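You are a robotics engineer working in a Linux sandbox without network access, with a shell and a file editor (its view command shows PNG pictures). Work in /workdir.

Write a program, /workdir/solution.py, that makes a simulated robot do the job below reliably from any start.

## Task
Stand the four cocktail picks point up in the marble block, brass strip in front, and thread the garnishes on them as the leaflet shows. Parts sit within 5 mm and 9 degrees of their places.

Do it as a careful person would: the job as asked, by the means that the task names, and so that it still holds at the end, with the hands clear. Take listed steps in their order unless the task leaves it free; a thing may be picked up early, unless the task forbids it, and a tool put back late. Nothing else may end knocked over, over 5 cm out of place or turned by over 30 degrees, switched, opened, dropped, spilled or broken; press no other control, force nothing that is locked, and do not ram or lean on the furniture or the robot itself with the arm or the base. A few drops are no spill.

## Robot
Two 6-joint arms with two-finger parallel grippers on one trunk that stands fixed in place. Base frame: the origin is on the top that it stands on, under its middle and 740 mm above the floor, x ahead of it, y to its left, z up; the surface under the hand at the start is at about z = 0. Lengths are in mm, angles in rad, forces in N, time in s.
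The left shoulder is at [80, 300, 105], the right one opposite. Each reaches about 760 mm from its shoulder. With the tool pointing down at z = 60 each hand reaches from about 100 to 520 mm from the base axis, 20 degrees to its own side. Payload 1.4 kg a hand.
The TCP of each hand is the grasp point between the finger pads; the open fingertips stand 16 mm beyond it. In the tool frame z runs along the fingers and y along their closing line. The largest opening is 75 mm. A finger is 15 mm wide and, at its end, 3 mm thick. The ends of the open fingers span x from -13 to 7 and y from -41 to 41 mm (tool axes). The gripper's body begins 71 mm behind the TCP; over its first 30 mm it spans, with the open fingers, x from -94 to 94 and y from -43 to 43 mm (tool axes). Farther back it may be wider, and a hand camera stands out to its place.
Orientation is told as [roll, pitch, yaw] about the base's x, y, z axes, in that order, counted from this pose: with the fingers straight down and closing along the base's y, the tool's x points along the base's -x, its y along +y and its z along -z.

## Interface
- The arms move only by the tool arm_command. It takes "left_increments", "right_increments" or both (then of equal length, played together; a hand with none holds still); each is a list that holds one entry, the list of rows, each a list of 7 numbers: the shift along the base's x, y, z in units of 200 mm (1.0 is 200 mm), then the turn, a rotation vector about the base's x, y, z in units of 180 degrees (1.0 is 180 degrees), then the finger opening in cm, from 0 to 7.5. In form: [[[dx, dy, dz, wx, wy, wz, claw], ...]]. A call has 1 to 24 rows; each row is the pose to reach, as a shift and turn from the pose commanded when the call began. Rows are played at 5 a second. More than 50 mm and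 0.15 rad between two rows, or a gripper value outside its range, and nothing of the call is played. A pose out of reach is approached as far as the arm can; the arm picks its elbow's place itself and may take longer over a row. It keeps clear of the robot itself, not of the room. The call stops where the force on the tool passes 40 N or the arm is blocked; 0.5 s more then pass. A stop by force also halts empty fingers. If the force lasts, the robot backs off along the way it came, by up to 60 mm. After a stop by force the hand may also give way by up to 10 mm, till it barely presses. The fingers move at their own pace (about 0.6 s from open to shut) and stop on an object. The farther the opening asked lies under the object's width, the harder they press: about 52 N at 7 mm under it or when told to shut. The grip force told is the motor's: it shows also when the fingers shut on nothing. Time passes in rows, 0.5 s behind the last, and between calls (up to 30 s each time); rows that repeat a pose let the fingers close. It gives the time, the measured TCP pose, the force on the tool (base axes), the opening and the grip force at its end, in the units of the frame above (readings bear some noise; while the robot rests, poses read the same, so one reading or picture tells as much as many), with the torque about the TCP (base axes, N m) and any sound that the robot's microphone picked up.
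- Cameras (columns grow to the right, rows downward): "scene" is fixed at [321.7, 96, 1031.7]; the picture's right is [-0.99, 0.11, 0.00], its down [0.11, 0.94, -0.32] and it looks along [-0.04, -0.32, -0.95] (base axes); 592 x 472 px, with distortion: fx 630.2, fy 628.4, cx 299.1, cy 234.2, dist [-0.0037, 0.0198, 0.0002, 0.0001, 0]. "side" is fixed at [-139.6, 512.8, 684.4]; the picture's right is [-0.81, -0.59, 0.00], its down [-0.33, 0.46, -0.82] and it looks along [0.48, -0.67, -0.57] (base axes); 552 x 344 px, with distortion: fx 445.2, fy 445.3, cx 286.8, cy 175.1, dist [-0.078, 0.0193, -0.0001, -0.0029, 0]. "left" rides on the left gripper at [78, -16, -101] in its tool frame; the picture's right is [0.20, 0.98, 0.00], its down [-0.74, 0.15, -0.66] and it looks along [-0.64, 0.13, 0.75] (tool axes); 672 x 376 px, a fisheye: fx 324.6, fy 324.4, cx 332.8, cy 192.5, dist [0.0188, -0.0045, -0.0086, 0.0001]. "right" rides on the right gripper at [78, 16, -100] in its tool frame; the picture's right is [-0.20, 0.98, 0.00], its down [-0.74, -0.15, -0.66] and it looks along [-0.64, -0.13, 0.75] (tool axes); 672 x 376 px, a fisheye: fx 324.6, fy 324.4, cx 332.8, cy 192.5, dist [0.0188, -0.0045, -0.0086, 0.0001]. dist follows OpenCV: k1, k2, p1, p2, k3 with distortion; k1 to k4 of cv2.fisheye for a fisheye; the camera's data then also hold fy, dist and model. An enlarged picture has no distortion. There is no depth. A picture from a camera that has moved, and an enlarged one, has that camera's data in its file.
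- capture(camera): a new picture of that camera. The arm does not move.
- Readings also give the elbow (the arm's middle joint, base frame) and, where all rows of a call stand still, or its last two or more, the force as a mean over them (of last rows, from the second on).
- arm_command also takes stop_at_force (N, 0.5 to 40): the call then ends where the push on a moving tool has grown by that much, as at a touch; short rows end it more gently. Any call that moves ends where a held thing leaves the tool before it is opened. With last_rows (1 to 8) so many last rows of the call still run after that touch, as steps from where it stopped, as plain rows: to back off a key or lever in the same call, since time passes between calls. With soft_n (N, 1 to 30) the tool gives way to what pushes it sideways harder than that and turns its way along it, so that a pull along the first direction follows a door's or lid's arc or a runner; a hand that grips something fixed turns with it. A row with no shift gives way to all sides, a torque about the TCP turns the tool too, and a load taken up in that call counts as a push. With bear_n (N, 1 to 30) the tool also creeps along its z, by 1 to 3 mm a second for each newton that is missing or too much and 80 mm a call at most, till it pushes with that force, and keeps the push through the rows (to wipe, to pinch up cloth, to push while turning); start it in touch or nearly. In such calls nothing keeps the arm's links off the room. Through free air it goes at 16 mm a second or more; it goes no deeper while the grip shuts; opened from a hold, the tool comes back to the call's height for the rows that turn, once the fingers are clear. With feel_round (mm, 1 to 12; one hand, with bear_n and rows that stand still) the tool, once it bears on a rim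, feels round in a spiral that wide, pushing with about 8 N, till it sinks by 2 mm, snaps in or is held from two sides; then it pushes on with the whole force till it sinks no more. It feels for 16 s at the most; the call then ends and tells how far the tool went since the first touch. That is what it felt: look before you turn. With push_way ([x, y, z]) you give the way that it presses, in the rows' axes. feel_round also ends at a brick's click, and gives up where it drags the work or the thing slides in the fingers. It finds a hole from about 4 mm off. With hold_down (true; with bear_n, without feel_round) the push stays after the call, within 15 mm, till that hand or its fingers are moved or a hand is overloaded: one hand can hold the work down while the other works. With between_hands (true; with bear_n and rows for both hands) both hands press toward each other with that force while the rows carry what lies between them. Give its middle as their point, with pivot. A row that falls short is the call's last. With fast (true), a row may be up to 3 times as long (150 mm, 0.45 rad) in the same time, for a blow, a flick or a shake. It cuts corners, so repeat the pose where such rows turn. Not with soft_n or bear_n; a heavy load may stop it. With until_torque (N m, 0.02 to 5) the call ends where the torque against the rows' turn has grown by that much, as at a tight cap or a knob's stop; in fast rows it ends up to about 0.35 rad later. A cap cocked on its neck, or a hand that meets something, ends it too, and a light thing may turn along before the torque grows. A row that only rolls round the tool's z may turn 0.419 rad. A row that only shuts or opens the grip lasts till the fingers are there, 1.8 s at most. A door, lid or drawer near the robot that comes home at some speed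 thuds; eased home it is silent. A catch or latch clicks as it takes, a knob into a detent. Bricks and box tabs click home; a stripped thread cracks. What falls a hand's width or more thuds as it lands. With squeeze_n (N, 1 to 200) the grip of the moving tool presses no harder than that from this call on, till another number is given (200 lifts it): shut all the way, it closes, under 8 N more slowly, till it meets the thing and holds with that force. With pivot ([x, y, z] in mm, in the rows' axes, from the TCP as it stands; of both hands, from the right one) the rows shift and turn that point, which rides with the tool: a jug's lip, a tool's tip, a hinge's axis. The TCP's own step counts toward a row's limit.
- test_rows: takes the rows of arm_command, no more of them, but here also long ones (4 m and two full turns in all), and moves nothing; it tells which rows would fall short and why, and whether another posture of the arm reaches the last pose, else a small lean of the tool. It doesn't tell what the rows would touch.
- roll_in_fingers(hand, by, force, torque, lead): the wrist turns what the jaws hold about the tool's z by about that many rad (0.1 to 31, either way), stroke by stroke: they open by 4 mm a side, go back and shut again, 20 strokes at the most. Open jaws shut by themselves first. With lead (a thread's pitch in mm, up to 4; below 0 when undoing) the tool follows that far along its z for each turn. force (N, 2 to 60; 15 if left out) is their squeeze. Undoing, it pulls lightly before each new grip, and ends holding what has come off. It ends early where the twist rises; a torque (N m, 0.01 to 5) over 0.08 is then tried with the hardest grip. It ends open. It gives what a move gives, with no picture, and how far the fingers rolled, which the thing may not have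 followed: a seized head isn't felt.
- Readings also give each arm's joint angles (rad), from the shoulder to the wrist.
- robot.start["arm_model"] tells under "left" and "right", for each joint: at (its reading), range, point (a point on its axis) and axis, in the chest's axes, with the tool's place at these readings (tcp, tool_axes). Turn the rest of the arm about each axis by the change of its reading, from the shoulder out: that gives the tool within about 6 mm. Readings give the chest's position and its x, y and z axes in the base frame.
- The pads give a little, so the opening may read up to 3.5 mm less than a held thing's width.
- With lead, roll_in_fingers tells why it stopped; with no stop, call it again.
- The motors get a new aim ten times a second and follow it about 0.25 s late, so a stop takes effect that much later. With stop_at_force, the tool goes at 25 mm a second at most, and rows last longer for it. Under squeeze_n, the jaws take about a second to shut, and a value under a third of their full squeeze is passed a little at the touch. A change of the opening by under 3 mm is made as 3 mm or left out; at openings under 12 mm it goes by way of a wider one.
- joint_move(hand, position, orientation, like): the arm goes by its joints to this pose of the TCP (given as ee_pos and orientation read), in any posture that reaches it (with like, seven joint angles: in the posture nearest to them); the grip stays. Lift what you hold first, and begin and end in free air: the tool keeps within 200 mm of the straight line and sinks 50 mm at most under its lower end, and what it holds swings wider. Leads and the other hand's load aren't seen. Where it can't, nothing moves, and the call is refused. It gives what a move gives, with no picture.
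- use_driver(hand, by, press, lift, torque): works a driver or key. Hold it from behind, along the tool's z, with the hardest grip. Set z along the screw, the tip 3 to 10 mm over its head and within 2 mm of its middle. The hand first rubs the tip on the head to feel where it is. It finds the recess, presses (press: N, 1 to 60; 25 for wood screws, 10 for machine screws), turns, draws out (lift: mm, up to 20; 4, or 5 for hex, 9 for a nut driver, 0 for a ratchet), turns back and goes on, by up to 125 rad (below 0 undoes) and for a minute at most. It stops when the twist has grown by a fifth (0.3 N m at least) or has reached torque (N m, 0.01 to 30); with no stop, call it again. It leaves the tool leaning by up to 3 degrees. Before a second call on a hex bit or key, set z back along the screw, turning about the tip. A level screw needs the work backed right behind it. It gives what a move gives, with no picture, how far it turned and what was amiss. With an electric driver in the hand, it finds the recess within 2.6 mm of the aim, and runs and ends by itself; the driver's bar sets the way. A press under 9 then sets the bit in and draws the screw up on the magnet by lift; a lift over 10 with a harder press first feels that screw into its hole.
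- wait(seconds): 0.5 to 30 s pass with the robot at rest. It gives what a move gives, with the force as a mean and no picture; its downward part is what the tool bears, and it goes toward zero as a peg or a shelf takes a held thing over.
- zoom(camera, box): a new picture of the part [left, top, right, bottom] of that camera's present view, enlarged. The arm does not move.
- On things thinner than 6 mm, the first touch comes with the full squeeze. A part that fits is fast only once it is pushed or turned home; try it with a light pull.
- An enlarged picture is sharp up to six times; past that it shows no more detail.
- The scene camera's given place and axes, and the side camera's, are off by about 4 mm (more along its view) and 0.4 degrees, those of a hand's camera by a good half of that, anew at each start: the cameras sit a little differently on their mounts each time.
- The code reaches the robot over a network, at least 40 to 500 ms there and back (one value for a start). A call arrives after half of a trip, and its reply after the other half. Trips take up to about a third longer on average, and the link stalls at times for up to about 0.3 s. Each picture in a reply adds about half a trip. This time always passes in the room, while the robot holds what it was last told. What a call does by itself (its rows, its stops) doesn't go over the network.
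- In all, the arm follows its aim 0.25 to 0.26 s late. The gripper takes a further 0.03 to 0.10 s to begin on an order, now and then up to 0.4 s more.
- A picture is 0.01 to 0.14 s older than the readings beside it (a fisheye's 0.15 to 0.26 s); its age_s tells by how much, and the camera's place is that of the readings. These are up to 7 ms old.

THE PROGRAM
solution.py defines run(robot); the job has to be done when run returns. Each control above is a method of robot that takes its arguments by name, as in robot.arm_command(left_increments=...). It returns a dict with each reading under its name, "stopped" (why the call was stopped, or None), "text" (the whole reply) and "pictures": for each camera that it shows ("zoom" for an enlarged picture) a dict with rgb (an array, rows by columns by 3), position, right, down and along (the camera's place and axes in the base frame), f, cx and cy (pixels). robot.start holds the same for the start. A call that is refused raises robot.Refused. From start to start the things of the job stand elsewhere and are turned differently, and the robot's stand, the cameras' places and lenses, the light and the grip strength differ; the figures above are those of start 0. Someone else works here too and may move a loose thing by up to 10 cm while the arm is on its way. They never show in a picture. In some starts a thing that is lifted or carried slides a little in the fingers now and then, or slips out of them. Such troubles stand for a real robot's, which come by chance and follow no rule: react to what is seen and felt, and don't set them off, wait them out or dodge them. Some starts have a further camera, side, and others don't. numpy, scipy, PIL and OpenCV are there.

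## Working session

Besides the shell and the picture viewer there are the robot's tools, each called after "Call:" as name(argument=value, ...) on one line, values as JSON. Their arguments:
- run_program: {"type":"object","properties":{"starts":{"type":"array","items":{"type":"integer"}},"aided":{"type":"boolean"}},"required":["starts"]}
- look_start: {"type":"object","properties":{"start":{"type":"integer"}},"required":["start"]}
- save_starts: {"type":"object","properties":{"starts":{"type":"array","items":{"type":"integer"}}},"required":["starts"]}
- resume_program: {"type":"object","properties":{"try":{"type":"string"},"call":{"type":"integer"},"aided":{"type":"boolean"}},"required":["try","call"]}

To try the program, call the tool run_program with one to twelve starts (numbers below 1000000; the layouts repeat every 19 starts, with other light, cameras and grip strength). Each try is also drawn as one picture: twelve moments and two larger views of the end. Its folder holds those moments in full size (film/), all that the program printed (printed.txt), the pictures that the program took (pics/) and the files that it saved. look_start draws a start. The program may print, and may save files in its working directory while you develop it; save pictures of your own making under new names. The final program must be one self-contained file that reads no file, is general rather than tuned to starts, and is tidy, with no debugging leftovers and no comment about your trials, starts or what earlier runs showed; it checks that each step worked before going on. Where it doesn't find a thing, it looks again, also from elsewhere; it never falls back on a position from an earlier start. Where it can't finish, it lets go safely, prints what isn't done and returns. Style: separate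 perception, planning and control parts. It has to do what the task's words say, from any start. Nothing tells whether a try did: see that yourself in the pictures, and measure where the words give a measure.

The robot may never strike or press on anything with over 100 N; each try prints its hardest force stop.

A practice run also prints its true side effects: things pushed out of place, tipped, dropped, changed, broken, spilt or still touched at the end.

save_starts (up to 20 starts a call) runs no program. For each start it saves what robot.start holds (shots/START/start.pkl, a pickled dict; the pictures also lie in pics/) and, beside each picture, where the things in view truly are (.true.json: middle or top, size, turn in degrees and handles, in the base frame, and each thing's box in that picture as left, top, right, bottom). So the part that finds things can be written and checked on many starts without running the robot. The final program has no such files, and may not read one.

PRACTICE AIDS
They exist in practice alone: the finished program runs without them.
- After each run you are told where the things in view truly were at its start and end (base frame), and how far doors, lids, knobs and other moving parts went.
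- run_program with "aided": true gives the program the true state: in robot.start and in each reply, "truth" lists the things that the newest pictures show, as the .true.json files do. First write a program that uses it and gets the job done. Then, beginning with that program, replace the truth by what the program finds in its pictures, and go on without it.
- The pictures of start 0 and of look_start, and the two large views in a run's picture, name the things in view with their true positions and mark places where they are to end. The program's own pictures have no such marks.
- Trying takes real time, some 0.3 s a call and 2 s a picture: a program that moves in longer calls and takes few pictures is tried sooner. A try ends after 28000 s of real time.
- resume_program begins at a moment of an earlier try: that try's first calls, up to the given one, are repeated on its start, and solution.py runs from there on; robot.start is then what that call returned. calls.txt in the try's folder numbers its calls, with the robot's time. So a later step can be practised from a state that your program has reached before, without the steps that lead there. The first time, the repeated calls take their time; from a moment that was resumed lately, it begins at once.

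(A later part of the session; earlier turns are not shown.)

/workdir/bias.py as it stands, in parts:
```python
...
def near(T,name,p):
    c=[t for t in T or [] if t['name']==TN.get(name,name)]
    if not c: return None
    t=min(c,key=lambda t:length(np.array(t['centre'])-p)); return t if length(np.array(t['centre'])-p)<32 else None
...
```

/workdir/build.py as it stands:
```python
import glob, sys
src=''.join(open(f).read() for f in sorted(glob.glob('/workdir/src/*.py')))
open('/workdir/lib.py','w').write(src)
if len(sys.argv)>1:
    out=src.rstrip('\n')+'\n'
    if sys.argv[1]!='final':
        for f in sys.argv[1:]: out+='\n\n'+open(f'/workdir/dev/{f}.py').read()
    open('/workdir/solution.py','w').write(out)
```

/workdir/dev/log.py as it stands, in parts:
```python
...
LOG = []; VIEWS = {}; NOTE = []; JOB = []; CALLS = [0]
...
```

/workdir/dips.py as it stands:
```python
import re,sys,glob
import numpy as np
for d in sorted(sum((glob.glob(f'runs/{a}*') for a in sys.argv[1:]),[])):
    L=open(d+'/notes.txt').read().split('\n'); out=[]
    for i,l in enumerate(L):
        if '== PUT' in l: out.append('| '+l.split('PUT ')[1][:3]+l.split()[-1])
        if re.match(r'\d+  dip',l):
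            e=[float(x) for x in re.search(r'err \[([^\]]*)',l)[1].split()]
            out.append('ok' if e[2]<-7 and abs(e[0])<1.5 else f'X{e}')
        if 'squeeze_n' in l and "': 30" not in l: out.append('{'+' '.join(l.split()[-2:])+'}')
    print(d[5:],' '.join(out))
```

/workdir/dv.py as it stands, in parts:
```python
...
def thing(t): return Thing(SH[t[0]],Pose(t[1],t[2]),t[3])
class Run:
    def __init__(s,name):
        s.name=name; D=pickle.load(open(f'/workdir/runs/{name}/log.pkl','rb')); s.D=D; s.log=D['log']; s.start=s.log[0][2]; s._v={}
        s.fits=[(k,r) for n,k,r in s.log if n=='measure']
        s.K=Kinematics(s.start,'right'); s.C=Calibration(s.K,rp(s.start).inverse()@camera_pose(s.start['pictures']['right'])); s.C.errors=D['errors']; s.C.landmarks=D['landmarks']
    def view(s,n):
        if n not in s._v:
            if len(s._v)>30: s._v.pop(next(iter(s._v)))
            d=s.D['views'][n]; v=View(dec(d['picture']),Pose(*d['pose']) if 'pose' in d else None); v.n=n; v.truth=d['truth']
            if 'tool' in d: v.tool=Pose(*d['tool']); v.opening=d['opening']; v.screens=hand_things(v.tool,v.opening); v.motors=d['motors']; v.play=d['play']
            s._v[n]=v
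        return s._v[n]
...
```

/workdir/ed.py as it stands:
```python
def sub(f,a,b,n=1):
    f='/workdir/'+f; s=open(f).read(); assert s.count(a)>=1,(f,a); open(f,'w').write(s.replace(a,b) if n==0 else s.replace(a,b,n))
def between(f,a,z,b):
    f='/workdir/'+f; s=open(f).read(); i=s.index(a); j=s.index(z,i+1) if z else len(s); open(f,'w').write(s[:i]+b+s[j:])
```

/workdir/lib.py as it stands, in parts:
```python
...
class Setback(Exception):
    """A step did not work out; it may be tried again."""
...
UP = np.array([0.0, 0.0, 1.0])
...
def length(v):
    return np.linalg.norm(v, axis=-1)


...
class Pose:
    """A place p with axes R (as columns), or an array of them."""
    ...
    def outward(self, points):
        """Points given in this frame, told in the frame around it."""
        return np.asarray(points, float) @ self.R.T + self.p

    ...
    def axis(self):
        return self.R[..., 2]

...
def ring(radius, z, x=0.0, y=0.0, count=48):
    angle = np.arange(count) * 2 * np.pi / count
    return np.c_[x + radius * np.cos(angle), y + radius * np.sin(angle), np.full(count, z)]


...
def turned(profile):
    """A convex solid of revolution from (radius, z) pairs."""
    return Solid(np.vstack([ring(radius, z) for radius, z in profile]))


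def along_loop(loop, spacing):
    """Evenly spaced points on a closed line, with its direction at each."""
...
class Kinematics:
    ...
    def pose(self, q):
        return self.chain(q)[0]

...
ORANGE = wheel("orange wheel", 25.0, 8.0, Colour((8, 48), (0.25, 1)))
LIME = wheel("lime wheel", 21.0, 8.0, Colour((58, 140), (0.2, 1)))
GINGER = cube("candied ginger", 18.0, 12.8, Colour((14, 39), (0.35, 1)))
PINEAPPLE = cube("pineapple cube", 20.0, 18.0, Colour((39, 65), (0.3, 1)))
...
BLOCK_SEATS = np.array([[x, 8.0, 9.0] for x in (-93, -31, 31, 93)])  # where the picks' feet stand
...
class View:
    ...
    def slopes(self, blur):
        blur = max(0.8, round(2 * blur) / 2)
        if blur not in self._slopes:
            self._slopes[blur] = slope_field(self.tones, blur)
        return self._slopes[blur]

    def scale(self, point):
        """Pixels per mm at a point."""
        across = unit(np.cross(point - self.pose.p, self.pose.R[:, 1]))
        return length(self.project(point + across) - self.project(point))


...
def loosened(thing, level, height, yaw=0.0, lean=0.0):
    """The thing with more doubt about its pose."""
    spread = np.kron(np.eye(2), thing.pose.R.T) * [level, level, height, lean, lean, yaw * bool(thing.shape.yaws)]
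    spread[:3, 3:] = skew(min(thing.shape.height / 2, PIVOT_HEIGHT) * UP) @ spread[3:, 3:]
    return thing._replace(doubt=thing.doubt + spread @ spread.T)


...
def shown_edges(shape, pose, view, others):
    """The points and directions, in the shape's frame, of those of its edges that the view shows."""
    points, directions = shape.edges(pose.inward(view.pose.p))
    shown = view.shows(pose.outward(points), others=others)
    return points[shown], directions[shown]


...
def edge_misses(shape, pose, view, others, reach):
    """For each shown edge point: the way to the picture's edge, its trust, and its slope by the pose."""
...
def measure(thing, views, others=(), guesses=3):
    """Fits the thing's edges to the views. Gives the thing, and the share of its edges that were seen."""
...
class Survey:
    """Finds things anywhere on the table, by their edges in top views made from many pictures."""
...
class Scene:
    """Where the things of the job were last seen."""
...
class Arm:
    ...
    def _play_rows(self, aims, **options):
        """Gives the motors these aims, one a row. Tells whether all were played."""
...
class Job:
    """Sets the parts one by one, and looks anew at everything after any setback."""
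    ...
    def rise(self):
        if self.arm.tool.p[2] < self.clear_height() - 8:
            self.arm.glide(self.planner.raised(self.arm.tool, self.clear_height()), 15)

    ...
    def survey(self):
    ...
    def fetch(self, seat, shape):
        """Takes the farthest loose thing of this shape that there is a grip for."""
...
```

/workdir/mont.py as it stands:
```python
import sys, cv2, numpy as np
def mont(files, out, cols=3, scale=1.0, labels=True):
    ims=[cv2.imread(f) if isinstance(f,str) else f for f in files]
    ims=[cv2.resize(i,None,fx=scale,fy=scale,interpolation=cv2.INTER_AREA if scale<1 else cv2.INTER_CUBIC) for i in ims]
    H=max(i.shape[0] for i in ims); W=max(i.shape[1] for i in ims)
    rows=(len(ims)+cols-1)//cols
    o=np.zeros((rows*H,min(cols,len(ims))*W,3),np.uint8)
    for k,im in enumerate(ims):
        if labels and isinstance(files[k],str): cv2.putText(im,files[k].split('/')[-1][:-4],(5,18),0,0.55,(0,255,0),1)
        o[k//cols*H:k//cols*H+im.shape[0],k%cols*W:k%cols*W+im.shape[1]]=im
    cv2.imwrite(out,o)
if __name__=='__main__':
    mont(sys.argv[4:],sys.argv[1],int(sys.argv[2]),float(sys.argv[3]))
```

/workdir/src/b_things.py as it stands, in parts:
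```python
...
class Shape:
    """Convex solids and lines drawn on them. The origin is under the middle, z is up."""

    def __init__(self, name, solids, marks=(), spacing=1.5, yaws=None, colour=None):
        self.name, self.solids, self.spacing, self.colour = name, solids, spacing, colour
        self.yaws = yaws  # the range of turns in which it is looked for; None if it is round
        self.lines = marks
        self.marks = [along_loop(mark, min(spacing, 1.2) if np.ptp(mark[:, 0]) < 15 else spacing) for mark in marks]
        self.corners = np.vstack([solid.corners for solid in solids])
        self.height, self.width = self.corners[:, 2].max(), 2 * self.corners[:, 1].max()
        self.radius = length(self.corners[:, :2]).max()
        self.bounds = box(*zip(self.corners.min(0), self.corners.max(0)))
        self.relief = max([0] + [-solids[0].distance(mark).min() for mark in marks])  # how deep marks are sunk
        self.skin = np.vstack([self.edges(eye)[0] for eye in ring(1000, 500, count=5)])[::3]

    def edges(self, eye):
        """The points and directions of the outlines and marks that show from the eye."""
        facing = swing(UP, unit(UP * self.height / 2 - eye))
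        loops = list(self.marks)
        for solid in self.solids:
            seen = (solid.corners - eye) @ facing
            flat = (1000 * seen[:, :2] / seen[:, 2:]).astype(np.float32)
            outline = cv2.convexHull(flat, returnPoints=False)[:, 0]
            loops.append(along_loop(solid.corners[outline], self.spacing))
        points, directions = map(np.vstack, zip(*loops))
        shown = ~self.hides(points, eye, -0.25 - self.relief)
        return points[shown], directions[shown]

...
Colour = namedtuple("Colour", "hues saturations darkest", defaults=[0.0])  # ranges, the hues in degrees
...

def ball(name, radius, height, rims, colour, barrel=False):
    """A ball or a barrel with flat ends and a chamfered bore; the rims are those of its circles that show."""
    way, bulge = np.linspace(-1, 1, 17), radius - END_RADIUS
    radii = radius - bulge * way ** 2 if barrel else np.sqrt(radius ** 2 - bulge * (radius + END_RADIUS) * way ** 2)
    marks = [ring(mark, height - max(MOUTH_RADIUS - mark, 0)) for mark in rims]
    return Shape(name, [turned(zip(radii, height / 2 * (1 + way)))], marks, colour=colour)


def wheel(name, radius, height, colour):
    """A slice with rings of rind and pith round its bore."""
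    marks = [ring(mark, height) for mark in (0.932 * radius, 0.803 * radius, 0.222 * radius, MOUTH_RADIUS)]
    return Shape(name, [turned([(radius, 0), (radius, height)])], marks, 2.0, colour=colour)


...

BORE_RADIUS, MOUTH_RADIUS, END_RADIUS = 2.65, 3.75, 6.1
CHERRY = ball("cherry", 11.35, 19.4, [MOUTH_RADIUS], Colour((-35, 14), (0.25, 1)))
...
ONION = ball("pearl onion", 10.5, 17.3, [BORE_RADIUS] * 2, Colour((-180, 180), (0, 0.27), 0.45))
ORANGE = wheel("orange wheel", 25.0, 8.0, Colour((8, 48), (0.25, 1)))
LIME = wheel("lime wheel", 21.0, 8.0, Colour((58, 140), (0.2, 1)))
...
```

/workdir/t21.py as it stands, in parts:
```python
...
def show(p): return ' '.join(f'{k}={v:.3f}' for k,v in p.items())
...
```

```bash
cd /workdir && sed -i "s/LOOKOUT) - [0-9]* \* DEG, [0-9]* \* DEG/LOOKOUT) - 2 * DEG, 32 * DEG/" src/f_plan.py && cat > t35.py <<'EOF'
from dv import *
import lib
for name in [f'014_start{s}' for s in (1,2,3,7,13,18)]+['016_start25','016_start34']:
    r=Run(name); V=r.survey(); sv=Survey(V)
    F=[(k,o) for k,o in r.fits if o['after'][0]=='pearl onion' and k['by']=='find'][:4]
    print(name,np.mean([np.sqrt(np.percentile(v.slopes(.8)[...,0],[25,50])) for v in V],0),end=' ')
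    for fe in (3,2,1.3):
        lib.FAINT_EDGE=fe
        print(fe,np.array([measure(thing(k['before']),[r.view(n) for n in k['views']],[thing(x) for x in k['others']])[1] for k,o in F]),end=' ')
    print()
EOF
python3 build.py log; python3 t35.py
```

```text
014_start1 [0.71 1.87] 3 [0.48 0.48 0.17 0.23] 2 [0.5  0.49 0.19 0.24] 1.3 [0.51 0.51 0.22 0.25] 
014_start2 [0.77 2.08] 3 [0.4  0.24 0.24 0.24] 2 [0.42 0.25 0.25 0.26] 1.3 [0.42 0.26 0.25 0.26] 
014_start3 [1.1  2.51] 3 [0.5  0.3  0.27 0.32] 2 [0.51 0.31 0.27 0.32] 1.3 [0.52 0.31 0.28 0.33] 
014_start7 [0.8  2.13] 3 [0.45 0.19 0.2  0.22] 2 [0.46 0.2  0.2  0.23] 1.3 [0.47 0.21 0.21 0.23] 
014_start13 [0.66 2.02] 3 [0.49 0.22 0.16 0.16] 2 [0.5  0.22 0.16 0.09] 1.3 [0.51 0.21 0.16 0.1 ] 
014_start18 [0.63 1.93] 3 [0.54 0.28 0.25 0.28] 2 [0.55 0.29 0.26 0.29] 1.3 [0.56 0.3  0.26 0.29] 
016_start25 [1.01 2.16] 3 [0.51 0.21 0.17 0.11] 2 [0.53 0.21 0.17 0.11] 1.3 [0.53 0.22 0.17 0.12] 
016_start34 [1.53 2.86] 3 [0.54 0.25 0.27 0.16] 2 [0.56 0.26 0.28 0.2 ] 1.3 [0.57 0.26 0.29 0.19] 
```

```bash
cd /workdir && cat > t35.py <<'EOF'
from dv import *
import lib
for name in [f'014_start{s}' for s in (1,2,3,7,13,18)]+['016_start25','016_start34']:
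    r=Run(name)
    k,o=[(k,o) for k,o in r.fits if o['after'][0]=='pearl onion' and k['by']=='find'][0]; V=[r.view(n) for n in k['views']]
    t,su=measure(thing(k['before']),V); A=[]
    for v in V:
        P,D=shown_edges(t.shape,t.pose,v,()); w,tr,sl=edge_misses(t.shape,t.pose,v,(),.35); w2,tr2,sl=edge_misses(t.shape,t.pose,v,(),1.); m=length(P[:,:2])<3
        out=np.sign((sl[:,:3]*(P-np.where(m[:,None],P*UP,8.6*UP))).sum(1))
        A.append([m.mean(),tr[m].mean(),np.median((w2*out)[m]),tr[~m].mean(),np.median((w2*out)[~m]),v.scale(t.pose.p)])
    print(name,np.nanmean(A,0),{o['after'][0][:3]:round(float(o['support']),2) for k,o in r.fits[::-1] if k['by'] in('find','check') and max(k['views'])<45 and o['support']>.3})
EOF
python3 t35.py 2>/dev/null
```

```text
014_start1 [ 0.33  0.8  -0.23  0.32 -0.58  1.05] {'pea': 0.31, 'can': 0.68, 'pin': 0.68, 'oli': 0.61, 'che': 0.67, 'lim': 0.58, 'ora': 0.63, 'pic': 0.46, 'mar': 0.64}
014_start2 [ 0.32  0.72 -0.28  0.25 -1.18  0.97] {'can': 0.65, 'pin': 0.67, 'oli': 0.54, 'che': 0.57, 'lim': 0.6, 'ora': 0.63, 'pic': 0.54, 'mar': 0.69}
014_start3 [ 0.32  0.8  -0.11  0.36 -0.48  1.  ] {'pea': 0.37, 'can': 0.72, 'pin': 0.69, 'oli': 0.57, 'che': 0.68, 'lim': 0.61, 'ora': 0.75, 'pic': 0.58, 'mar': 0.69}
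014_start7 [ 0.35  0.77 -0.34  0.28 -0.6   1.05] {'can': 0.66, 'pin': 0.65, 'oli': 0.55, 'che': 0.62, 'lim': 0.55, 'ora': 0.58, 'pic': 0.51, 'mar': 0.63}
014_start13 [   0.34    0.79   -0.22    0.32 -249.99    1.08] {'pea': 0.34, 'can': 0.7, 'pin': 0.68, 'oli': 0.56, 'che': 0.68, 'lim': 0.57, 'ora': 0.69, 'pic': 0.56, 'mar': 0.71}
014_start18 [ 0.33  0.8  -0.09  0.42 -0.49  1.07] {'pea': 0.4, 'can': 0.69, 'pin': 0.69, 'oli': 0.55, 'che': 0.62, 'lim': 0.6, 'ora': 0.68, 'pic': 0.49, 'mar': 0.64}
016_start25 [ 0.35  0.83 -0.11  0.35 -0.46  1.04] {'pea': 0.51, 'can': 0.73, 'pin': 0.67, 'oli': 0.65, 'che': 0.73, 'lim': 0.7, 'ora': 0.7, 'pic': 0.6, 'mar': 0.67}
016_start34 [ 0.36  0.82 -0.09  0.39 -0.19  1.15] {'pea': 0.54, 'can': 0.73, 'pin': 0.68, 'oli': 0.54, 'che': 0.64, 'lim': 0.64, 'ora': 0.64, 'pic': 0.61, 'mar': 0.71}
```

```bash
cd /workdir && python3 - <<'EOF'
from ed import *
f='src/b_things.py'
between(f,'    def __init__(self, name, solids','        self.corners = ','''    def __init__(self, name, solids, marks=(), spacing=1.5, yaws=None, colour=None, bore=()):
        self.name, self.solids, self.spacing, self.colour = name, solids, spacing, colour
        self.yaws = yaws  # the range of turns in which it is looked for; None if it is round
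        self.lines = marks
        self.marks = [along_loop(mark, min(spacing, 1.2) if np.ptp(mark[:, 0]) < 15 else spacing) for mark in marks]
        self.bore = [along_loop(mark, 0.3) for mark in bore]  # from above, its shadow shows instead of the marks
''')
sub(f,'for mark in marks])  # how deep','for mark in (*marks, *bore)])  # how deep')
sub(f,'loops = list(self.marks)','loops = list(self.bore if self.bore and facing[2, 2] < -0.7 else self.marks)')
between(f,'def ball(','def wheel','''def ball(name, radius, height, colour, rim=True, barrel=False):
    """A ball or a barrel with flat ends, bored along its axis. The rim of the upper end may show."""
    way, bulge = np.linspace(-1, 1, 17), radius - END_RADIUS
    radii = radius - bulge * way ** 2 if barrel else np.sqrt(radius ** 2 - bulge * (radius + END_RADIUS) * way ** 2)
    marks = [ring(MOUTH_RADIUS, height)] + [ring(END_RADIUS, height)] * rim
    return Shape(name, [turned(zip(radii, height / 2 * (1 + way)))], marks, colour=colour, bore=[ring(2.5, height - 1.1)] * rim)


''')
between(f,'BORE_RADIUS, MOUTH','ORANGE =','''MOUTH_RADIUS, END_RADIUS = 3.75, 6.1
CHERRY = ball("cherry", 11.35, 19.4, Colour((-35, 14), (0.25, 1)), rim=False)
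OLIVE = ball("olive", 10.0, 24.3, Colour((48, 100), (0.3, 1)), barrel=True)
ONION = ball("pearl onion", 10.5, 17.3, Colour((-180, 180), (0, 0.27), 0.45))
''')
EOF
python3 build.py log; cat > t35.py <<'EOF'
from dv import *
from bias import near
A={}
for name in [f'014_start{s}' for s in (1,2,3,7,13,18)]:
    r=Run(name)
    for k,o in r.fits:
        nm=o['after'][0]
        if k['by']=='find' and nm in('pearl onion','olive') and max(k['views'])<45 or k['by']=='check' and np.random.rand()<.4:
            V=[r.view(n) for n in k['views']]; t=thing(k['before'])
            if k['by']=='check': t=loosened(t._replace(doubt=0),1.5,1.5,.05,.04)
            t,su=measure(t,V,[thing(x) for x in k['others']]); c=t.pose.outward(t.shape.height/2*UP)
            tt=near(sum((v.truth for v in V),[]),nm,c); ok=tt is not None and length(np.array(tt['centre'])-c)<24
            A.setdefault((k['by'],nm,bool(ok)),[]).append(su)
for k in sorted(A): print(k,len(A[k]),np.percentile(A[k],[0,10,50,90,100]))
EOF
python3 t35.py
```

```text
('check', 'candied ginger', True) 2 [0.64 0.64 0.65 0.66 0.66]
('check', 'lime wheel', True) 9 [0.47 0.48 0.56 0.61 0.61]
('check', 'olive', True) 5 [0.47 0.49 0.53 0.56 0.57]
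('check', 'orange wheel', False) 7 [0.05 0.06 0.07 0.08 0.08]
('check', 'orange wheel', True) 10 [0.39 0.41 0.53 0.57 0.67]
('check', 'pearl onion', False) 5 [0.08 0.08 0.09 0.11 0.11]
('check', 'pearl onion', True) 1 [0.54 0.54 0.54 0.54 0.54]
('check', 'pick', False) 47 [0.03 0.04 0.05 0.07 0.1 ]
('check', 'pick', True) 47 [0.24 0.26 0.3  0.45 0.51]
('check', 'pineapple cube', True) 11 [0.61 0.62 0.69 0.72 0.74]
('find', 'olive', False) 6 [0.21 0.24 0.29 0.33 0.36]
('find', 'olive', True) 18 [0.12 0.42 0.59 0.68 0.7 ]
('find', 'pearl onion', False) 17 [0.12 0.15 0.24 0.33 0.36]
('find', 'pearl onion', True) 7 [0.16 0.37 0.58 0.59 0.61]
```

Call:
run_program(starts=[28,34,101], aided=true)

```text
start 28: the program ran to its end; ended at 579 s after 361 calls; force stops 0; side effects: gp ginger10 is still touched; picture: runs/017_start28/film.png
truly, at the start (base frame, mm): marble pick block middle [410.0, -54.0, 17.0], turned -97.0 degrees; steel cocktail pick middle [280.0, -353.0, 64.0], turned -69.0 degrees; red cherry middle [221.0, -135.0, 14.0], turned -79.0 degrees; orange wheel middle [286.0, -171.0, 8.0], turned -79.0 degrees; red cherry middle [200.0, -27.0, 14.0], turned -79.0 degrees; steel cocktail pick middle [322.0, -336.0, 64.0], turned -69.0 degrees; candied ginger middle [224.0, -192.0, 11.0], turned -79.0 degrees; lime wheel middle [153.0, -92.0, 8.0], turned -79.0 degrees; red cherry middle [175.0, -202.0, 14.0], turned -79.0 degrees; steel cocktail pick middle [364.0, -320.0, 64.0], turned -69.0 degrees; green olive middle [132.0, 18.0, 16.0], turned -79.0 degrees; pearl onion middle [215.0, -80.0, 13.0], turned -79.0 degrees; green olive middle [277.0, -98.0, 16.0], turned -79.0 degrees; steel cocktail pick middle [406.0, -303.0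, 64.0], turned -60.0 degrees; pineapple cube middle [181.0, 28.0, 13.0], turned -79.0 degrees; orange wheel middle [246.0, 31.0, 8.0], turned -79.0 degrees
truly, at the end (base frame, mm): marble pick block middle [410.0, -54.0, 17.0], turned -97.0 degrees; steel cocktail pick middle [407.0, -147.0, 68.0], turned -60.0 degrees; red cherry middle [221.0, -135.0, 14.0], turned -79.0 degrees; orange wheel middle [286.0, -171.0, 8.0], turned -79.0 degrees; red cherry middle [200.0, -27.0, 14.0], turned -79.0 degrees; steel cocktail pick middle [414.0, -85.0, 68.0], turned -82.0 degrees; candied ginger middle [381.0, -186.0, 151.0], turned -70.0 degrees; lime wheel middle [153.0, -92.0, 8.0], turned -79.0 degrees; red cherry middle [175.0, -202.0, 14.0], turned -79.0 degrees; steel cocktail pick middle [421.0, -23.0, 68.0], turned -75.0 degrees; green olive middle [132.0, 18.0, 16.0], turned -79.0 degrees; pearl onion middle [215.0, -80.0, 13.0], turned -79.0 degrees; green olive middle [277.0, -98.0, 16.0], turned -79.0 degrees; steel cocktail pick middle [428.0, 37.0, 68.0], turned -52.0 degrees; pineapple cube middle [181.0, 28.0, 13.0], turned -79.0 degrees; orange wheel middle [246.0, 31.0, 8.0], turned -79.0 degrees
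Not done: the candied ginger at seat 2
Not done: the olive at seat 3
Not done: the pineapple cube at seat 4
Not done: the orange wheel at seat 1
Not done: the lime wheel at seat 2
Not done: the pearl onion at seat 3
Not done: the orange wheel at seat 4
Not done: the cherry at seat 1
Not done: the cherry at seat 2
Not done: the olive at seat 3
Not done: the cherry at seat 4
calls 361 real 821 cpu 116 setbacks ['196 no way to set the candied ginger as it is held', '238 no way to set the candied ginger as it is held', '279 no way to set the candied ginger as it is held', '320 no way to set the candied ginger as it is held', '361 no way to set the candied ginger as it is held']

start 34: the program ran to its end; ended at 741 s after 577 calls; force stops 0; side effects: none; picture: runs/017_start34/film.png
truly, at the start (base frame, mm): marble pick block middle [468.0, -241.0, 17.0], turned -90.0 degrees; steel cocktail pick middle [339.0, -509.0, 64.0], turned -76.0 degrees; red cherry middle [269.0, -296.0, 14.0], turned -93.0 degrees; orange wheel middle [323.0, -347.0, 8.0], turned -93.0 degrees; red cherry middle [275.0, -186.0, 14.0], turned -93.0 degrees; steel cocktail pick middle [383.0, -498.0, 64.0], turned -76.0 degrees; candied ginger middle [258.0, -353.0, 11.0], turned -93.0 degrees; lime wheel middle [214.0, -238.0, 8.0], turned -93.0 degrees; red cherry middle [208.0, -350.0, 14.0], turned -93.0 degrees; steel cocktail pick middle [426.0, -487.0, 64.0], turned -76.0 degrees; green olive middle [221.0, -126.0, 16.0], turned -93.0 degrees; pearl onion middle [277.0, -242.0, 13.0], turned -93.0 degrees; green olive middle [333.0, -275.0, 16.0], turned -93.0 degrees; steel cocktail pick middle [470.0, -475.0, 64.0], turned -76.0 degrees; pineapple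 cube middle [271.0, -129.0, 13.0], turned -93.0 degrees; orange wheel middle [335.0, -142.0, 8.0], turned -93.0 degrees
truly, at the end (base frame, mm): marble pick block middle [468.0, -241.0, 17.0], turned -90.0 degrees; steel cocktail pick middle [476.0, -333.0, 68.0], turned -54.0 degrees; red cherry middle [475.0, -211.0, 84.0], turned -71.0 degrees; orange wheel middle [477.0, -334.0, 75.0], turned -83.0 degrees; red cherry middle [475.0, -149.0, 90.0], turned -123.0 degrees; steel cocktail pick middle [475.0, -272.0, 68.0], turned -23.0 degrees; candied ginger middle [475.0, -210.0, 60.0], turned 1.0 degrees; lime wheel middle [475.0, -211.0, 70.0], turned -24.0 degrees; red cherry middle [477.0, -334.0, 89.0], turned -49.0 degrees; steel cocktail pick middle [475.0, -210.0, 68.0], turned -82.0 degrees; green olive middle [476.0, -272.0, 106.0], turned -131.0 degrees; pearl onion middle [476.0, -272.0, 86.0], turned -117.0 degrees; green olive middle [476.0, -272.0, 65.0], turned -110.0 degrees; steel cocktail pick middle [474.0, -148.0, 68.0], turned -76.0 degrees; pineapple cube middle [476.0, -335.0, 62.0], turned -89.0 degrees; orange wheel middle [475.0, -148.0, 76.0], turned -130.0 degrees
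calls 577 real 1160 cpu 90 setbacks ['474 the olive is not seen where it should be']

start 101: the program ran to its end; ended at 690 s after 523 calls; force stops 0; side effects: gp cherry02 broken; picture: runs/017_start101/film.png
truly, at the start (base frame, mm): marble pick block middle [406.0, -72.0, 17.0], turned -97.0 degrees; steel cocktail pick middle [238.0, -346.0, 64.0], turned -87.0 degrees; red cherry middle [231.0, -126.0, 14.0], turned -93.0 degrees; orange wheel middle [285.0, -177.0, 8.0], turned -93.0 degrees; red cherry middle [238.0, -16.0, 14.0], turned -93.0 degrees; steel cocktail pick middle [283.0, -344.0, 64.0], turned -87.0 degrees; candied ginger middle [220.0, -182.0, 11.0], turned -93.0 degrees; lime wheel middle [177.0, -67.0, 8.0], turned -93.0 degrees; red cherry middle [170.0, -179.0, 14.0], turned -93.0 degrees; steel cocktail pick middle [328.0, -341.0, 64.0], turned -87.0 degrees; green olive middle [183.0, 45.0, 16.0], turned -93.0 degrees; pearl onion middle [240.0, -71.0, 13.0], turned -93.0 degrees; green olive middle [295.0, -104.0, 16.0], turned -93.0 degrees; steel cocktail pick middle [373.0, -339.0, 64.0], turned -87.0 degrees; pineapple cube middle [233.0, 42.0, 13.0], turned -93.0 degrees; orange wheel middle [298.0, 29.0, 8.0], turned -93.0 degrees
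truly, at the end (base frame, mm): marble pick block middle [406.0, -73.0, 17.0], turned -97.0 degrees; steel cocktail pick middle [402.0, -166.0, 68.0], turned -57.0 degrees; red cherry middle [418.0, -42.0, 84.0], turned -138.0 degrees; orange wheel middle [403.0, -166.0, 75.0], turned -123.0 degrees; red cherry middle [426.0, 19.0, 90.0], turned -143.0 degrees; steel cocktail pick middle [410.0, -104.0, 68.0], turned -78.0 degrees; candied ginger middle [418.0, -43.0, 60.0], turned 173.0 degrees; lime wheel middle [418.0, -43.0, 70.0], turned -93.0 degrees; red cherry middle [403.0, -166.0, 89.0], turned 162.0 degrees; steel cocktail pick middle [418.0, -42.0, 68.0], turned -79.0 degrees; green olive middle [410.0, -105.0, 65.0], turned -168.0 degrees; pearl onion middle [410.0, -104.0, 86.0], turned -145.0 degrees; green olive middle [410.0, -104.0, 106.0], turned -130.0 degrees; steel cocktail pick middle [425.0, 18.0, 68.0], turned -64.0 degrees; pineapple cube middle [403.0, -165.0, 62.0], turned 173.0 degrees; orange wheel middle [426.0, 18.0, 76.0], turned -93.0 degrees
calls 523 real 1038 cpu 76 setbacks []
```

```bash
cd /workdir && python3 dips.py 017; awk '/== TAKE/{p=($0~/cherry/)} p' runs/017_start101/notes.txt | sed -n '28,110p' | sed 's/  */ /g' | grep -v orient
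```

```text
017_start101 | pic16 ok | pic1 ok | pic1 ok | pic-7 ok {20.5 6.7} | che8 ok {17.9 7.1} | can-7 ok {17.4 8.0} | oli1 ok {19.0 7.1} | pin-7 ok {45.8 9.1} | ora53 X[0.8, -0.3, -6.9] {39.3 5.1} | lim61 ok {20.0 7.0} | pea1 ok {45.8 7.8} | ora1 ok {18.7 6.7} | che16 ok {20.3 7.2} | che1 ok {17.4 6.2} | oli1 ok {20.0 8.4} | che-7 ok
017_start28 | pic16 ok | pic1 ok | pic-6 ok | pic-6 ok {20.7 2.3} | che9 ok {17.4 5.7}
017_start34 | pic0 ok | pic-7 ok | pic-7 X[-1.5, -0.5, -9.5] | pic-7 ok {19.7 8.2} | che1 ok {17.8 6.9} | can1 ok {17.6 7.8} | oli-7 ok {19.4 5.7} | pin1 ok {47.2 3.2} | ora-7 ok {39.4 4.3} | lim61 ok {19.2 7.0} | pea-7 ok {46.4 4.7} | ora1 ok {20.2 3.1} | che1 ok {20.5 6.6} | che1 ok {16.7 7.0} | oli-7 ok {21.3 3.5} | che-7 ok
198 fit triangu cherry 0.83 [430.5 24.8 114.3] d [0.3 0. 0.7] lean [1.3 0.6]
198 fit measure cherry 0.71 [430.7 24.8 113.4] d [ 0.2 -0.1 -0.9] lean [1.3 0.4]
198 fit triangu pick 0.66 [430.1 23.6 4.5] d [-0.3 -0.3 0.3] lean [ 0.2 -0.4]
198 fit measure pick 0.73 [430.2 23.6 4.1] d [ 0. -0.1 -0.4] lean [-0.3 0.3]
199 glide 1 True [430.5 23.9 51.1] err [-0.2 -0.1 -1.9] F [2.9, 3.7, -0.4] op 20.3
201 fit triangu cherry 0.79 [430.4 23.8 49.7] d [ 0.1 -0. 0.6] lean [ 0.7 -0. ]
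201 fit measure cherry 0.51 [430.4 23.9 48.9] d [-0.1 0. -0.8] lean [ 1.4 -0. ]
201 fit triangu pick 0.53 [430.3 23.9 4.5] d [-0.1 -0.1 0.4] lean [-0.5 -1. ]
201 fit measure pick 0.77 [430.3 23.4 5. ] d [-0.1 -0.4 0.5] lean [-0.7 0.1]
205 settle 4 True [430.5 23.9 51.1] err [0.4 0.4 0.8] F [2.2, 2.4, 1.8] op 20.3
206 fingers (np.float64(34.7),) {} -> 34.3 0.2
207 fit measure cherry 0.84 [430.7 23.9 48.1] d [ 0.2 -0. -0. ] lean [ 0.7 -0.5]
412 == TAKE cherry [241. -11.7 1.6] tilt 29 heading 60
413 glide 1 True [ 406. -161.7 149. ] err [-0.6 -0.8 -1.7] F [-2.0, -1.6, -2.2] op 61.6
414 travel 1 None [240.2 -13. 50.5] err [ 1.4 0.8 -2.5] F [0.2, 0.2, 2.3] op 36.7
415 fit measure cherry 0.97 [241.7 -12.1 1.9] d [ 0. -0.8 0.3] lean [-0. -0.]
416 glide 1 True [241. -13.4 9.8] err [-1. 1.1 0.1] F [-0.5, -0.1, 2.1] op 36.7
417 fit measure cherry 0.92 [240.6 -11.1 1.8] d [ 0.3 1.5 -0. ] lean [-0. -0.]
418 settle 1 True [239.8 -12.4 5.7] err [ 0.6 -0.5 0.3] F [-0.2, 0.1, 0.8] op 36.7
419 fingers (0,) {'squeeze_n': 4} -> 18.7 6.7
420 glide 1 True [240.8 -11.2 29.8] err [-2.9 0.3 -0.4] F [0.1, -1.0, -1.8] op 18.7
420 == PUT cherry heading 16
421 glide 1 True [239.2 -13.6 146.1] err [-2. -0.9 -1.5] F [-1.4, -2.0, -1.9] op 18.7
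422 travel 1 None [429.6 22.8 150.8] err [-0.5 0.7 1.3] F [-1.3, -1.3, -0.4] op 18.7
424 fit triangu cherry 0.90 [428.5 23.1 153.3] d [-0.5 -0.1 1.1] lean [ 0.4 -0.1]
424 fit measure cherry 0.66 [428. 23.8 152.9] d [-0.3 0.9 -0.4] lean [ 0.2 -0.1]
424 fit triangu pick 0.59 [430. 23.7 4.4] d [-0.4 -0.1 0.3] lean [ 0.2 -0.9]
424 fit measure pick 0.70 [430. 23.9 4.5] d [0. 0.2 0.1] lean [-0.6 0.2]
425 glide 1 True [428.8 24.1 130.5] err [-0.2 -0.4 -5.2] F [3.9, 3.4, 2.4] op 18.7
425 settle 0 True [428.8 24.1 122.5] err [-0.2 -0.4 2.8] F [3.9, 3.4, 2.4] op 18.7
427 fit triangu cherry 0.74 [428.5 23.6 126.1] d [-0.1 -0. 0.9] lean [1.5 0.3]
427 fit measure cherry 0.65 [428.7 23.8 125.2] d [ 0.2 0.1 -0.9] lean [0.7 0.2]
427 fit triangu pick 0.66 [430. 23.6 4.5] d [-0.5 -0.2 0.4] lean [ 0.1 -0.7]
427 fit measure pick 0.64 [429.9 23.8 5.3] d [-0.1 0.3 0.8] lean [-0.5 0.2]
427 settle 0 True [428.8 23.9 123.2] err [-0.2 -0.1 2. ] F [3.9, 3.4, 2.4] op 18.7
428 dip 1 None 113.24949065444267 err [ 0.3 -0.7 -9. ] F [-0.7, -0.7, 0.5] op 18.7
430 fit triangu cherry 0.82 [429.5 23.4 115.9] d [ 0.2 -0. 1.6] lean [2. 0.9]
430 fit measure cherry 0.70 [429.6 23.4 114.1] d [ 0.1 -0. -1.8] lean [2.1 0.7]
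430 fit triangu pick 0.64 [430. 23.5 4.5] d [-0.5 -0.3 0.4] lean [-0. -0.6]
430 fit measure pick 0.52 [429.9 23.7 6. ] d [-0. 0.2 1.5] lean [-0.7 0.4]
431 glide 1 True [430.6 23.9 78.5] err [-0.5 0.1 -0.9] F [2.9, 3.4, 0.8] op 18.7
433 fit triangu cherry 0.83 [429.9 23.7 78.8] d [-0.2 -0. 1.1] lean [ 0.9 -0.1]
433 fit measure cherry 0.57 [429.9 23.8 77.7] d [ 0.1 0.1 -1.1] lean [ 0.8 -0.2]
433 fit triangu pick 0.59 [430.3 23.8 4.6] d [-0.1 -0.1 0.5] lean [-0.7 -1. ]
433 fit measure pick 0.69 [429.9 24.4 5.1] d [-0.3 0.7 0.6] lean [-1.4 -0.1]
434 settle 1 True [430.6 23.9 78.5] err [ 0.6 0.7 -0.2] F [0.5, -0.4, -0.9] op 18.7
435 fingers (np.float64(34.7),) {} -> 34.6 0.1
436 fit measure cherry 0.48 [431.1 23.8 75.2] d [ 0.5 -0.3 -0.3] lean [-0.4 0.9]
436 == TAKE cherry [ 235.2 -121.7 1.4] tilt 26 heading 45
437 glide 1 True [430.8 23.9 149. ] err [-1.4 -1.2 -0.1] F [-3.2, -3.6, -2.8] op 34.6
438 travel 1 None [ 234.1 -122.7 50.3] err [-1.8 -2.2 0.1] F [-0.1, 0.7, 1.5] op 37.7
439 fit measure cherry 0.94 [ 236.1 -121.9 2. ] d [ 0.4 -0.8 0.6] lean [ 0. -0.]
440 glide 1 True [ 235. -123. 9.8] err [-0.5 -0.8 -1.9] F [2.0, 1.0, 1.4] op 37.7
441 fit measure cherry 0.91 [ 235.6 -121.7 1.9] d [-0.1 0.5 -0.1] lean [-0. -0.]
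442 settle 1 True [ 234.5 -122.7 5.8] err [-0.3 -0.9 0. ] F [0.0, 0.6, 0.7] op 37.7
443 fingers (0,) {'squeeze_n': 4} -> 20.3 7.2
444 glide 1 True [ 235.2 -121.3 29.9] err [-0.7 0.1 1.2] F [1.1, -0.5, -1.8] op 20.3
444 == PUT cherry heading 1
445 glide 1 True [ 234.7 -121.7 145.9] err [-1.2 1.1 -1.2] F [-0.7, -0.7, -2.7] op 20.3
446 travel 1 None [421.6 -36.7 150.8] err [-1.5 1.7 0.9] F [-2.7, -1.4, -0.3] op 20.3
448 fit triangu cherry 0.80 [419.8 -35.1 152.8] d [-0.2 -0.1 1.1] lean [ 0.7 -0.1]
448 fit measure cherry 0.74 [419.4 -34.4 152.5] d [-0.4 0.8 -0.3] lean [0.4 0. ]
448 fit triangu pick 0.70 [423.2 -37.4 4.3] d [0.2 0.2 0.2] lean [-0. -0.5]
448 fit measure pick 0.84 [423.2 -37.4 5.3] d [-0. 0.1 1. ] lean [-0.5 0.1]
449 glide 1 True [422.1 -37.1 131.3] err [ 0.5 -1.8 -3.6] F [3.0, 3.9, 2.4] op 20.3
450 settle 1 True [422.1 -37.1 123.3] err [ 0.2 -0.7 3.8] F [2.6, 3.5, 2.2] op 20.3
452 fit triangu cherry 0.79 [422.2 -37.8 127.6] d [-0.2 -0. 0.4] lean [1.3 0.2]
452 fit measure cherry 0.75 [422.3 -37.6 127.3] d [ 0.1 0.1 -0.3] lean [0.7 0.1]
452 fit triangu pick 0.69 [423.2 -37.5 4.4] d [0.1 0.1 0.2] lean [-0. -0.5]
452 fit measure pick 0.79 [423.1 -37.4 5.5] d [-0. 0.1 1.2] lean [-0.7 0.3]
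453 settle 1 True [421.7 -36.9 123.5] err [-0.4 -0.7 3.2] F [-2.9, -1.2, -2.2] op 20.3
454 dip 1 None 113.5311518264222 err [ 0.5 0.2 -8.1] F [-0.8, 0.2, 0.1] op 20.3
456 fit triangu cherry 0.76 [421.9 -36.6 116.1] d [-0.3 -0. 0.7] lean [3. 0.8]
456 fit measure cherry 0.72 [422. -36.5 115.5] d [ 0.1 0.1 -0.6] lean [2.3 0.7]
456 fit triangu pick 0.69 [423.1 -37.6 4.4] d [0.1 0.1 0.3] lean [-0. -0.4]
```

```bash
cd /workdir && cat > dev/probe.py <<'EOF'
def run(robot):
    job = Job(robot); job.post_lookout = lambda: None
    job.survey()
    arm = job.arm; f = arm.fingers; out = []
    for shape in (CHERRY, OLIVE, ONION, GINGER, PINEAPPLE, LIME, ORANGE):
        def fingers(opening, **k):
            w = shape.width
            for name, pre, claw, sq in [('w-1', 10, w - 1, 200), ('w-2', 10, w - 2, 200), ('w-2s3', 10, w - 2, 3), ('w-3s2', 10, w - 3, 2), ('s1', 14, 0, 1), ('p3s1', 3, 0, 1), ('s2', 14, 0, 2), ('p3s2', 3, 0, 2)]:
                for rep in range(2):
                    f(w + pre, squeeze_n=200); o0 = arm.opening; f(claw, squeeze_n=sq); a = LOG[-1][2]; arm._play_rows([arm.aim] * 4); b = LOG[-1][2]
                    out.append((shape.name, name, w, o0, a['right_opening'], a['right_grasp_force'], b['right_opening'], b['right_grasp_force']))
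            f(w + 12, squeeze_n=200)
            raise Setback('probe')
        arm.fingers = fingers
        try: job.fetch(1, shape)
        except Setback: pass
    pickle.dump(out, open('grip.pkl', 'wb'))
    job.rise()
Scene.goal = lambda self, seat: self.block.pose @ Pose(BLOCK_SEATS[seat] + 44 * UP)
EOF
python3 build.py probe log
```

```text
(no output)
```

Call:
run_program(starts=[101,34], aided=true)

```text
start 101: the program ran to its end; ended at 707 s after 387 calls; force stops 0; side effects: gp lime11 broken; gp pineapple30 broken; gp cherry32 broken; picture: runs/018_start101/film.png
truly, at the start (base frame, mm): marble pick block middle [406.0, -72.0, 17.0], turned -97.0 degrees; steel cocktail pick middle [238.0, -346.0, 64.0], turned -87.0 degrees; red cherry middle [231.0, -126.0, 14.0], turned -93.0 degrees; orange wheel middle [285.0, -177.0, 8.0], turned -93.0 degrees; red cherry middle [238.0, -16.0, 14.0], turned -93.0 degrees; steel cocktail pick middle [283.0, -344.0, 64.0], turned -87.0 degrees; candied ginger middle [220.0, -182.0, 11.0], turned -93.0 degrees; lime wheel middle [177.0, -67.0, 8.0], turned -93.0 degrees; red cherry middle [170.0, -179.0, 14.0], turned -93.0 degrees; steel cocktail pick middle [328.0, -341.0, 64.0], turned -87.0 degrees; green olive middle [183.0, 45.0, 16.0], turned -93.0 degrees; pearl onion middle [240.0, -71.0, 13.0], turned -93.0 degrees; green olive middle [295.0, -104.0, 16.0], turned -93.0 degrees; steel cocktail pick middle [373.0, -339.0, 64.0], turned -87.0 degrees; pineapple cube middle [233.0, 42.0, 13.0], turned -93.0 degrees; orange wheel middle [298.0, 29.0, 8.0], turned -93.0 degrees
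truly, at the end (base frame, mm): marble pick block middle [406.0, -72.0, 17.0], turned -97.0 degrees; steel cocktail pick middle [238.0, -346.0, 64.0], turned -87.0 degrees; red cherry middle [230.0, -125.0, 14.0], turned -94.0 degrees; orange wheel middle [284.0, -176.0, 8.0], turned -94.0 degrees; red cherry middle [237.0, -15.0, 14.0], turned -94.0 degrees; steel cocktail pick middle [283.0, -344.0, 64.0], turned -87.0 degrees; candied ginger middle [217.0, -181.0, 11.0], turned -94.0 degrees; lime wheel middle [177.0, -67.0, 8.0], turned -95.0 degrees; red cherry middle [169.0, -178.0, 14.0], turned -94.0 degrees; steel cocktail pick middle [328.0, -341.0, 64.0], turned -87.0 degrees; green olive middle [183.0, 45.0, 16.0], turned -94.0 degrees; pearl onion middle [238.0, -70.0, 13.0], turned -92.0 degrees; green olive middle [294.0, -104.0, 16.0], turned -94.0 degrees; steel cocktail pick middle [373.0, -339.0, 64.0], turned -87.0 degrees; pineapple cube middle [233.0, 42.0, 13.0], turned -94.0 degrees; orange wheel middle [271.0, 15.0, 8.0], turned -95.0 degrees
calls 387 real 1243 cpu 25 setbacks ['94 probe', '117 STOPPED stopped in row 4 (right hand): the held thing le', '152 probe', '166 STOPPED stopped in row 3 (right hand): the held thing le', '207 probe', '262 probe', '278 STOPPED stopped in row 4 (right hand): the held thing le', '319 probe']

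start 34: the program ran to its end; ended at 761 s after 436 calls; force stops 0; side effects: gp lime11 broken; gp olive22 broken; picture: runs/018_start34/film.png
truly, at the start (base frame, mm): marble pick block middle [468.0, -241.0, 17.0], turned -90.0 degrees; steel cocktail pick middle [339.0, -509.0, 64.0], turned -76.0 degrees; red cherry middle [269.0, -296.0, 14.0], turned -93.0 degrees; orange wheel middle [323.0, -347.0, 8.0], turned -93.0 degrees; red cherry middle [275.0, -186.0, 14.0], turned -93.0 degrees; steel cocktail pick middle [383.0, -498.0, 64.0], turned -76.0 degrees; candied ginger middle [258.0, -353.0, 11.0], turned -93.0 degrees; lime wheel middle [214.0, -238.0, 8.0], turned -93.0 degrees; red cherry middle [208.0, -350.0, 14.0], turned -93.0 degrees; steel cocktail pick middle [426.0, -487.0, 64.0], turned -76.0 degrees; green olive middle [221.0, -126.0, 16.0], turned -93.0 degrees; pearl onion middle [277.0, -242.0, 13.0], turned -93.0 degrees; green olive middle [333.0, -275.0, 16.0], turned -93.0 degrees; steel cocktail pick middle [470.0, -475.0, 64.0], turned -76.0 degrees; pineapple cube middle [271.0, -129.0, 13.0], turned -93.0 degrees; orange wheel middle [335.0, -142.0, 8.0], turned -93.0 degrees
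truly, at the end (base frame, mm): marble pick block middle [468.0, -241.0, 17.0], turned -90.0 degrees; steel cocktail pick middle [339.0, -509.0, 64.0], turned -76.0 degrees; red cherry middle [269.0, -296.0, 14.0], turned -93.0 degrees; orange wheel middle [324.0, -347.0, 8.0], turned -93.0 degrees; red cherry middle [275.0, -186.0, 14.0], turned -93.0 degrees; steel cocktail pick middle [383.0, -498.0, 64.0], turned -76.0 degrees; candied ginger middle [260.0, -353.0, 11.0], turned -93.0 degrees; lime wheel middle [214.0, -238.0, 8.0], turned -92.0 degrees; red cherry middle [208.0, -350.0, 14.0], turned -93.0 degrees; steel cocktail pick middle [426.0, -487.0, 64.0], turned -76.0 degrees; green olive middle [221.0, -126.0, 16.0], turned -93.0 degrees; pearl onion middle [277.0, -241.0, 13.0], turned -94.0 degrees; green olive middle [332.0, -275.0, 16.0], turned -99.0 degrees; steel cocktail pick middle [470.0, -475.0, 64.0], turned -76.0 degrees; pineapple cube middle [271.0, -129.0, 13.0], turned -93.0 degrees; orange wheel middle [335.0, -142.0, 8.0], turned -93.0 degrees
calls 436 real 1240 cpu 25 setbacks ['92 probe', '151 probe', '206 probe', '263 probe', '278 STOPPED stopped in row 4 (right hand): the held thing le', '319 probe', '335 STOPPED stopped in row 1 (right hand): the held thing le', '338 STOPPED stopped in row 1 (right hand): the held thing le']
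```

```bash
cd /workdir && cat > t36.py <<'EOF'
import pickle,glob,sys
for f in sorted(glob.glob(f'runs/{sys.argv[1]}*/grip.pkl')):
    last=None;print('\n',f)
    for sh,nm,w,o0,o1,f1,o2,f2 in pickle.load(open(f,'rb')):
        if last is None or sh!=last[0]: print('\n'+sh[:4],end=' ')
        if (sh,nm)!=last: print('|',nm,end=' ')
        print(f'{w-o2:.1f}/{f2}'+(f'({w-o1:.1f}/{f1})' if abs(o1-o2)>.5 or abs(f1-f2)>1 else ''),end=' '); last=(sh,nm)
EOF
python3 t36.py 018
```

```text
 runs/018_start101/grip.pkl

cher | w-1 0.6/1.0 0.9/0.0 | w-2 1.9/0.1 1.9/0.0 | w-2s3 1.9/0.1 2.7/0.0 | w-3s2 2.7/0.0 2.7/0.1 | s1 5.8/5.2 4.8/1.2 | p3s1 5.8/5.1 6.1/5.1 | s2 6.3/6.3 6.6/6.9 | p3s2 6.1/3.1 6.3/4.1 
oliv | w-1 0.5/0.3 0.5/0.5 | w-2 2.6/8.4 2.6/8.5 | w-2s3 2.1/4.0 2.1/5.0 | w-3s2 2.3/4.8 2.3/6.0 | s1 1.0/1.1 1.5/2.3 | p3s1 3.6/5.7 3.1/2.9 | s2 3.9/6.2 3.9/5.8 | p3s2 3.4/3.3 3.6/3.6 
pear | w-1 0.7/0.5 0.7/0.1 | w-2 2.3/59.4 1.2/5.1 | w-2s3 1.2/5.5 1.2/5.9 | w-3s2 1.2/5.5 1.2/6.4 | s1 1.0/2.6 1.2/4.5 | p3s1 1.0/2.0 1.2/5.9 | s2 1.0/1.6 1.5/6.0 | p3s2 1.0/2.3 1.5/6.7 
cand | w-1 0.3/6.8 0.1/6.7 | w-2 0.3/11.0 0.3/11.3 | w-2s3 0.1/6.8 0.1/6.4 | w-3s2 0.1/6.8 0.1/6.3 | s1 0.1/6.4 0.1/5.7 | p3s1 0.1/6.3 0.1/5.8 | s2 0.1/6.0 0.1/6.4 | p3s2 0.1/5.4 0.1/6.0 
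pine | w-1 0.5/3.7 0.5/4.8 | w-2 1.8/0.0(4.4/23.5) 1.8/0.1 | w-2s3 2.8/0.0 1.8/0.1 | w-3s2 4.1/3.2 3.1/0.0 | s1 4.1/5.1 4.4/5.8 | p3s1 3.9/2.0 3.6/1.5 | s2 4.1/3.6 4.1/5.3 | p3s2 3.9/1.6 4.4/6.3 
lime | w-1 1.2/2.0 0.9/1.1 | w-2 1.7/2.4 2.7/5.7 | w-2s3 2.0/2.8 2.2/4.0 | w-3s2 2.5/4.1 2.5/4.4 | s1 6.1/5.0(5.3/11.4) 3.8/0.7 | p3s1 9.8/5.9(8.2/14.7) 8.5/1.9 | s2 9.0/3.7 9.2/3.8 | p3s2 9.5/4.7 9.0/2.9 
 runs/018_start34/grip.pkl

cher | w-1 1.1/1.6 1.1/1.0 | w-2 1.6/2.7 3.0/8.1 | w-2s3 2.2/4.0 2.5/5.0 | w-3s2 2.5/5.8 2.5/5.8 | s1 1.4/1.2 1.9/2.3 | p3s1 2.2/3.7 2.5/4.5 | s2 1.9/2.7 2.7/5.0 | p3s2 3.0/5.9 2.2/3.4 
oliv | w-1 1.1/0.1 1.1/0.1 | w-2 2.2/0.0 2.2/0.0 | w-2s3 2.2/0.1 3.3/0.0 | w-3s2 4.1/2.3 3.0/0.0 | s1 6.8/5.1 6.8/5.6 | p3s1 6.5/3.0 6.8/4.1 | s2 6.5/2.0 8.9/21.0 | p3s2 9.7/24.6 8.9/6.4 
pear | w-1 0.8/0.1 0.8/0.0 | w-2 2.1/13.9 1.6/3.2 | w-2s3 1.6/5.5 1.3/2.1 | w-3s2 1.8/6.8 1.3/1.8 | s1 1.6/4.5 1.3/1.5 | p3s1 1.8/6.2 1.8/5.8 | s2 1.3/2.1 1.8/6.6 | p3s2 1.8/6.5 1.8/6.1 
cand | w-1 0.2/7.2 0.2/6.3 | w-2 0.2/11.3 0.2/11.7 | w-2s3 0.2/7.3(0.2/6.1) 0.2/7.0 | w-3s2 0.2/5.5 0.2/6.7 | s1 0.2/6.2 0.2/6.2 | p3s1 0.2/5.7 0.2/6.1 | s2 0.2/6.6 0.2/6.6 | p3s2 0.2/6.2 0.2/6.0 
pine | w-1 0.6/4.2 0.6/5.4 | w-2 4.9/51.3(4.3/54.6) 1.9/0.0 | w-2s3 2.7/1.9 1.6/0.0 | w-3s2 2.7/0.9 2.4/0.2 | s1 3.0/3.4 3.3/5.9 | p3s1 3.3/6.4 3.3/5.7 | s2 3.3/6.0 3.3/7.1 | p3s2 3.3/6.4 3.3/6.4 
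lime | w-1 1.0/1.4 1.0/0.1 | w-2 2.8/5.0 3.1/6.0 | w-2s3 2.6/4.0 2.6/4.1 | w-3s2 1.2/1.8 2.6/4.2 | s1 1.2/1.8 1.8/2.2 | p3s1 2.3/3.8 2.6/3.8 | s2 1.2/1.4 1.8/2.7 | p3s2 10.7/6.6(9.6/0.1) 9.3/2.8 
oran | w-1 1.1/0.8 1.1/1.0 | w-2 1.7/1.4 3.0/3.7 | w-2s3 1.7/1.3 1.4/1.6 | w-3s2 2.5/2.7 1.9/2.1 | s1 1.7/2.1 1.4/1.3 | p3s1 3.6/5.3 2.2/3.1 | s2 1.9/1.7 1.7/1.7 | p3s2 3.0/3.7 3.8/5.9 
```

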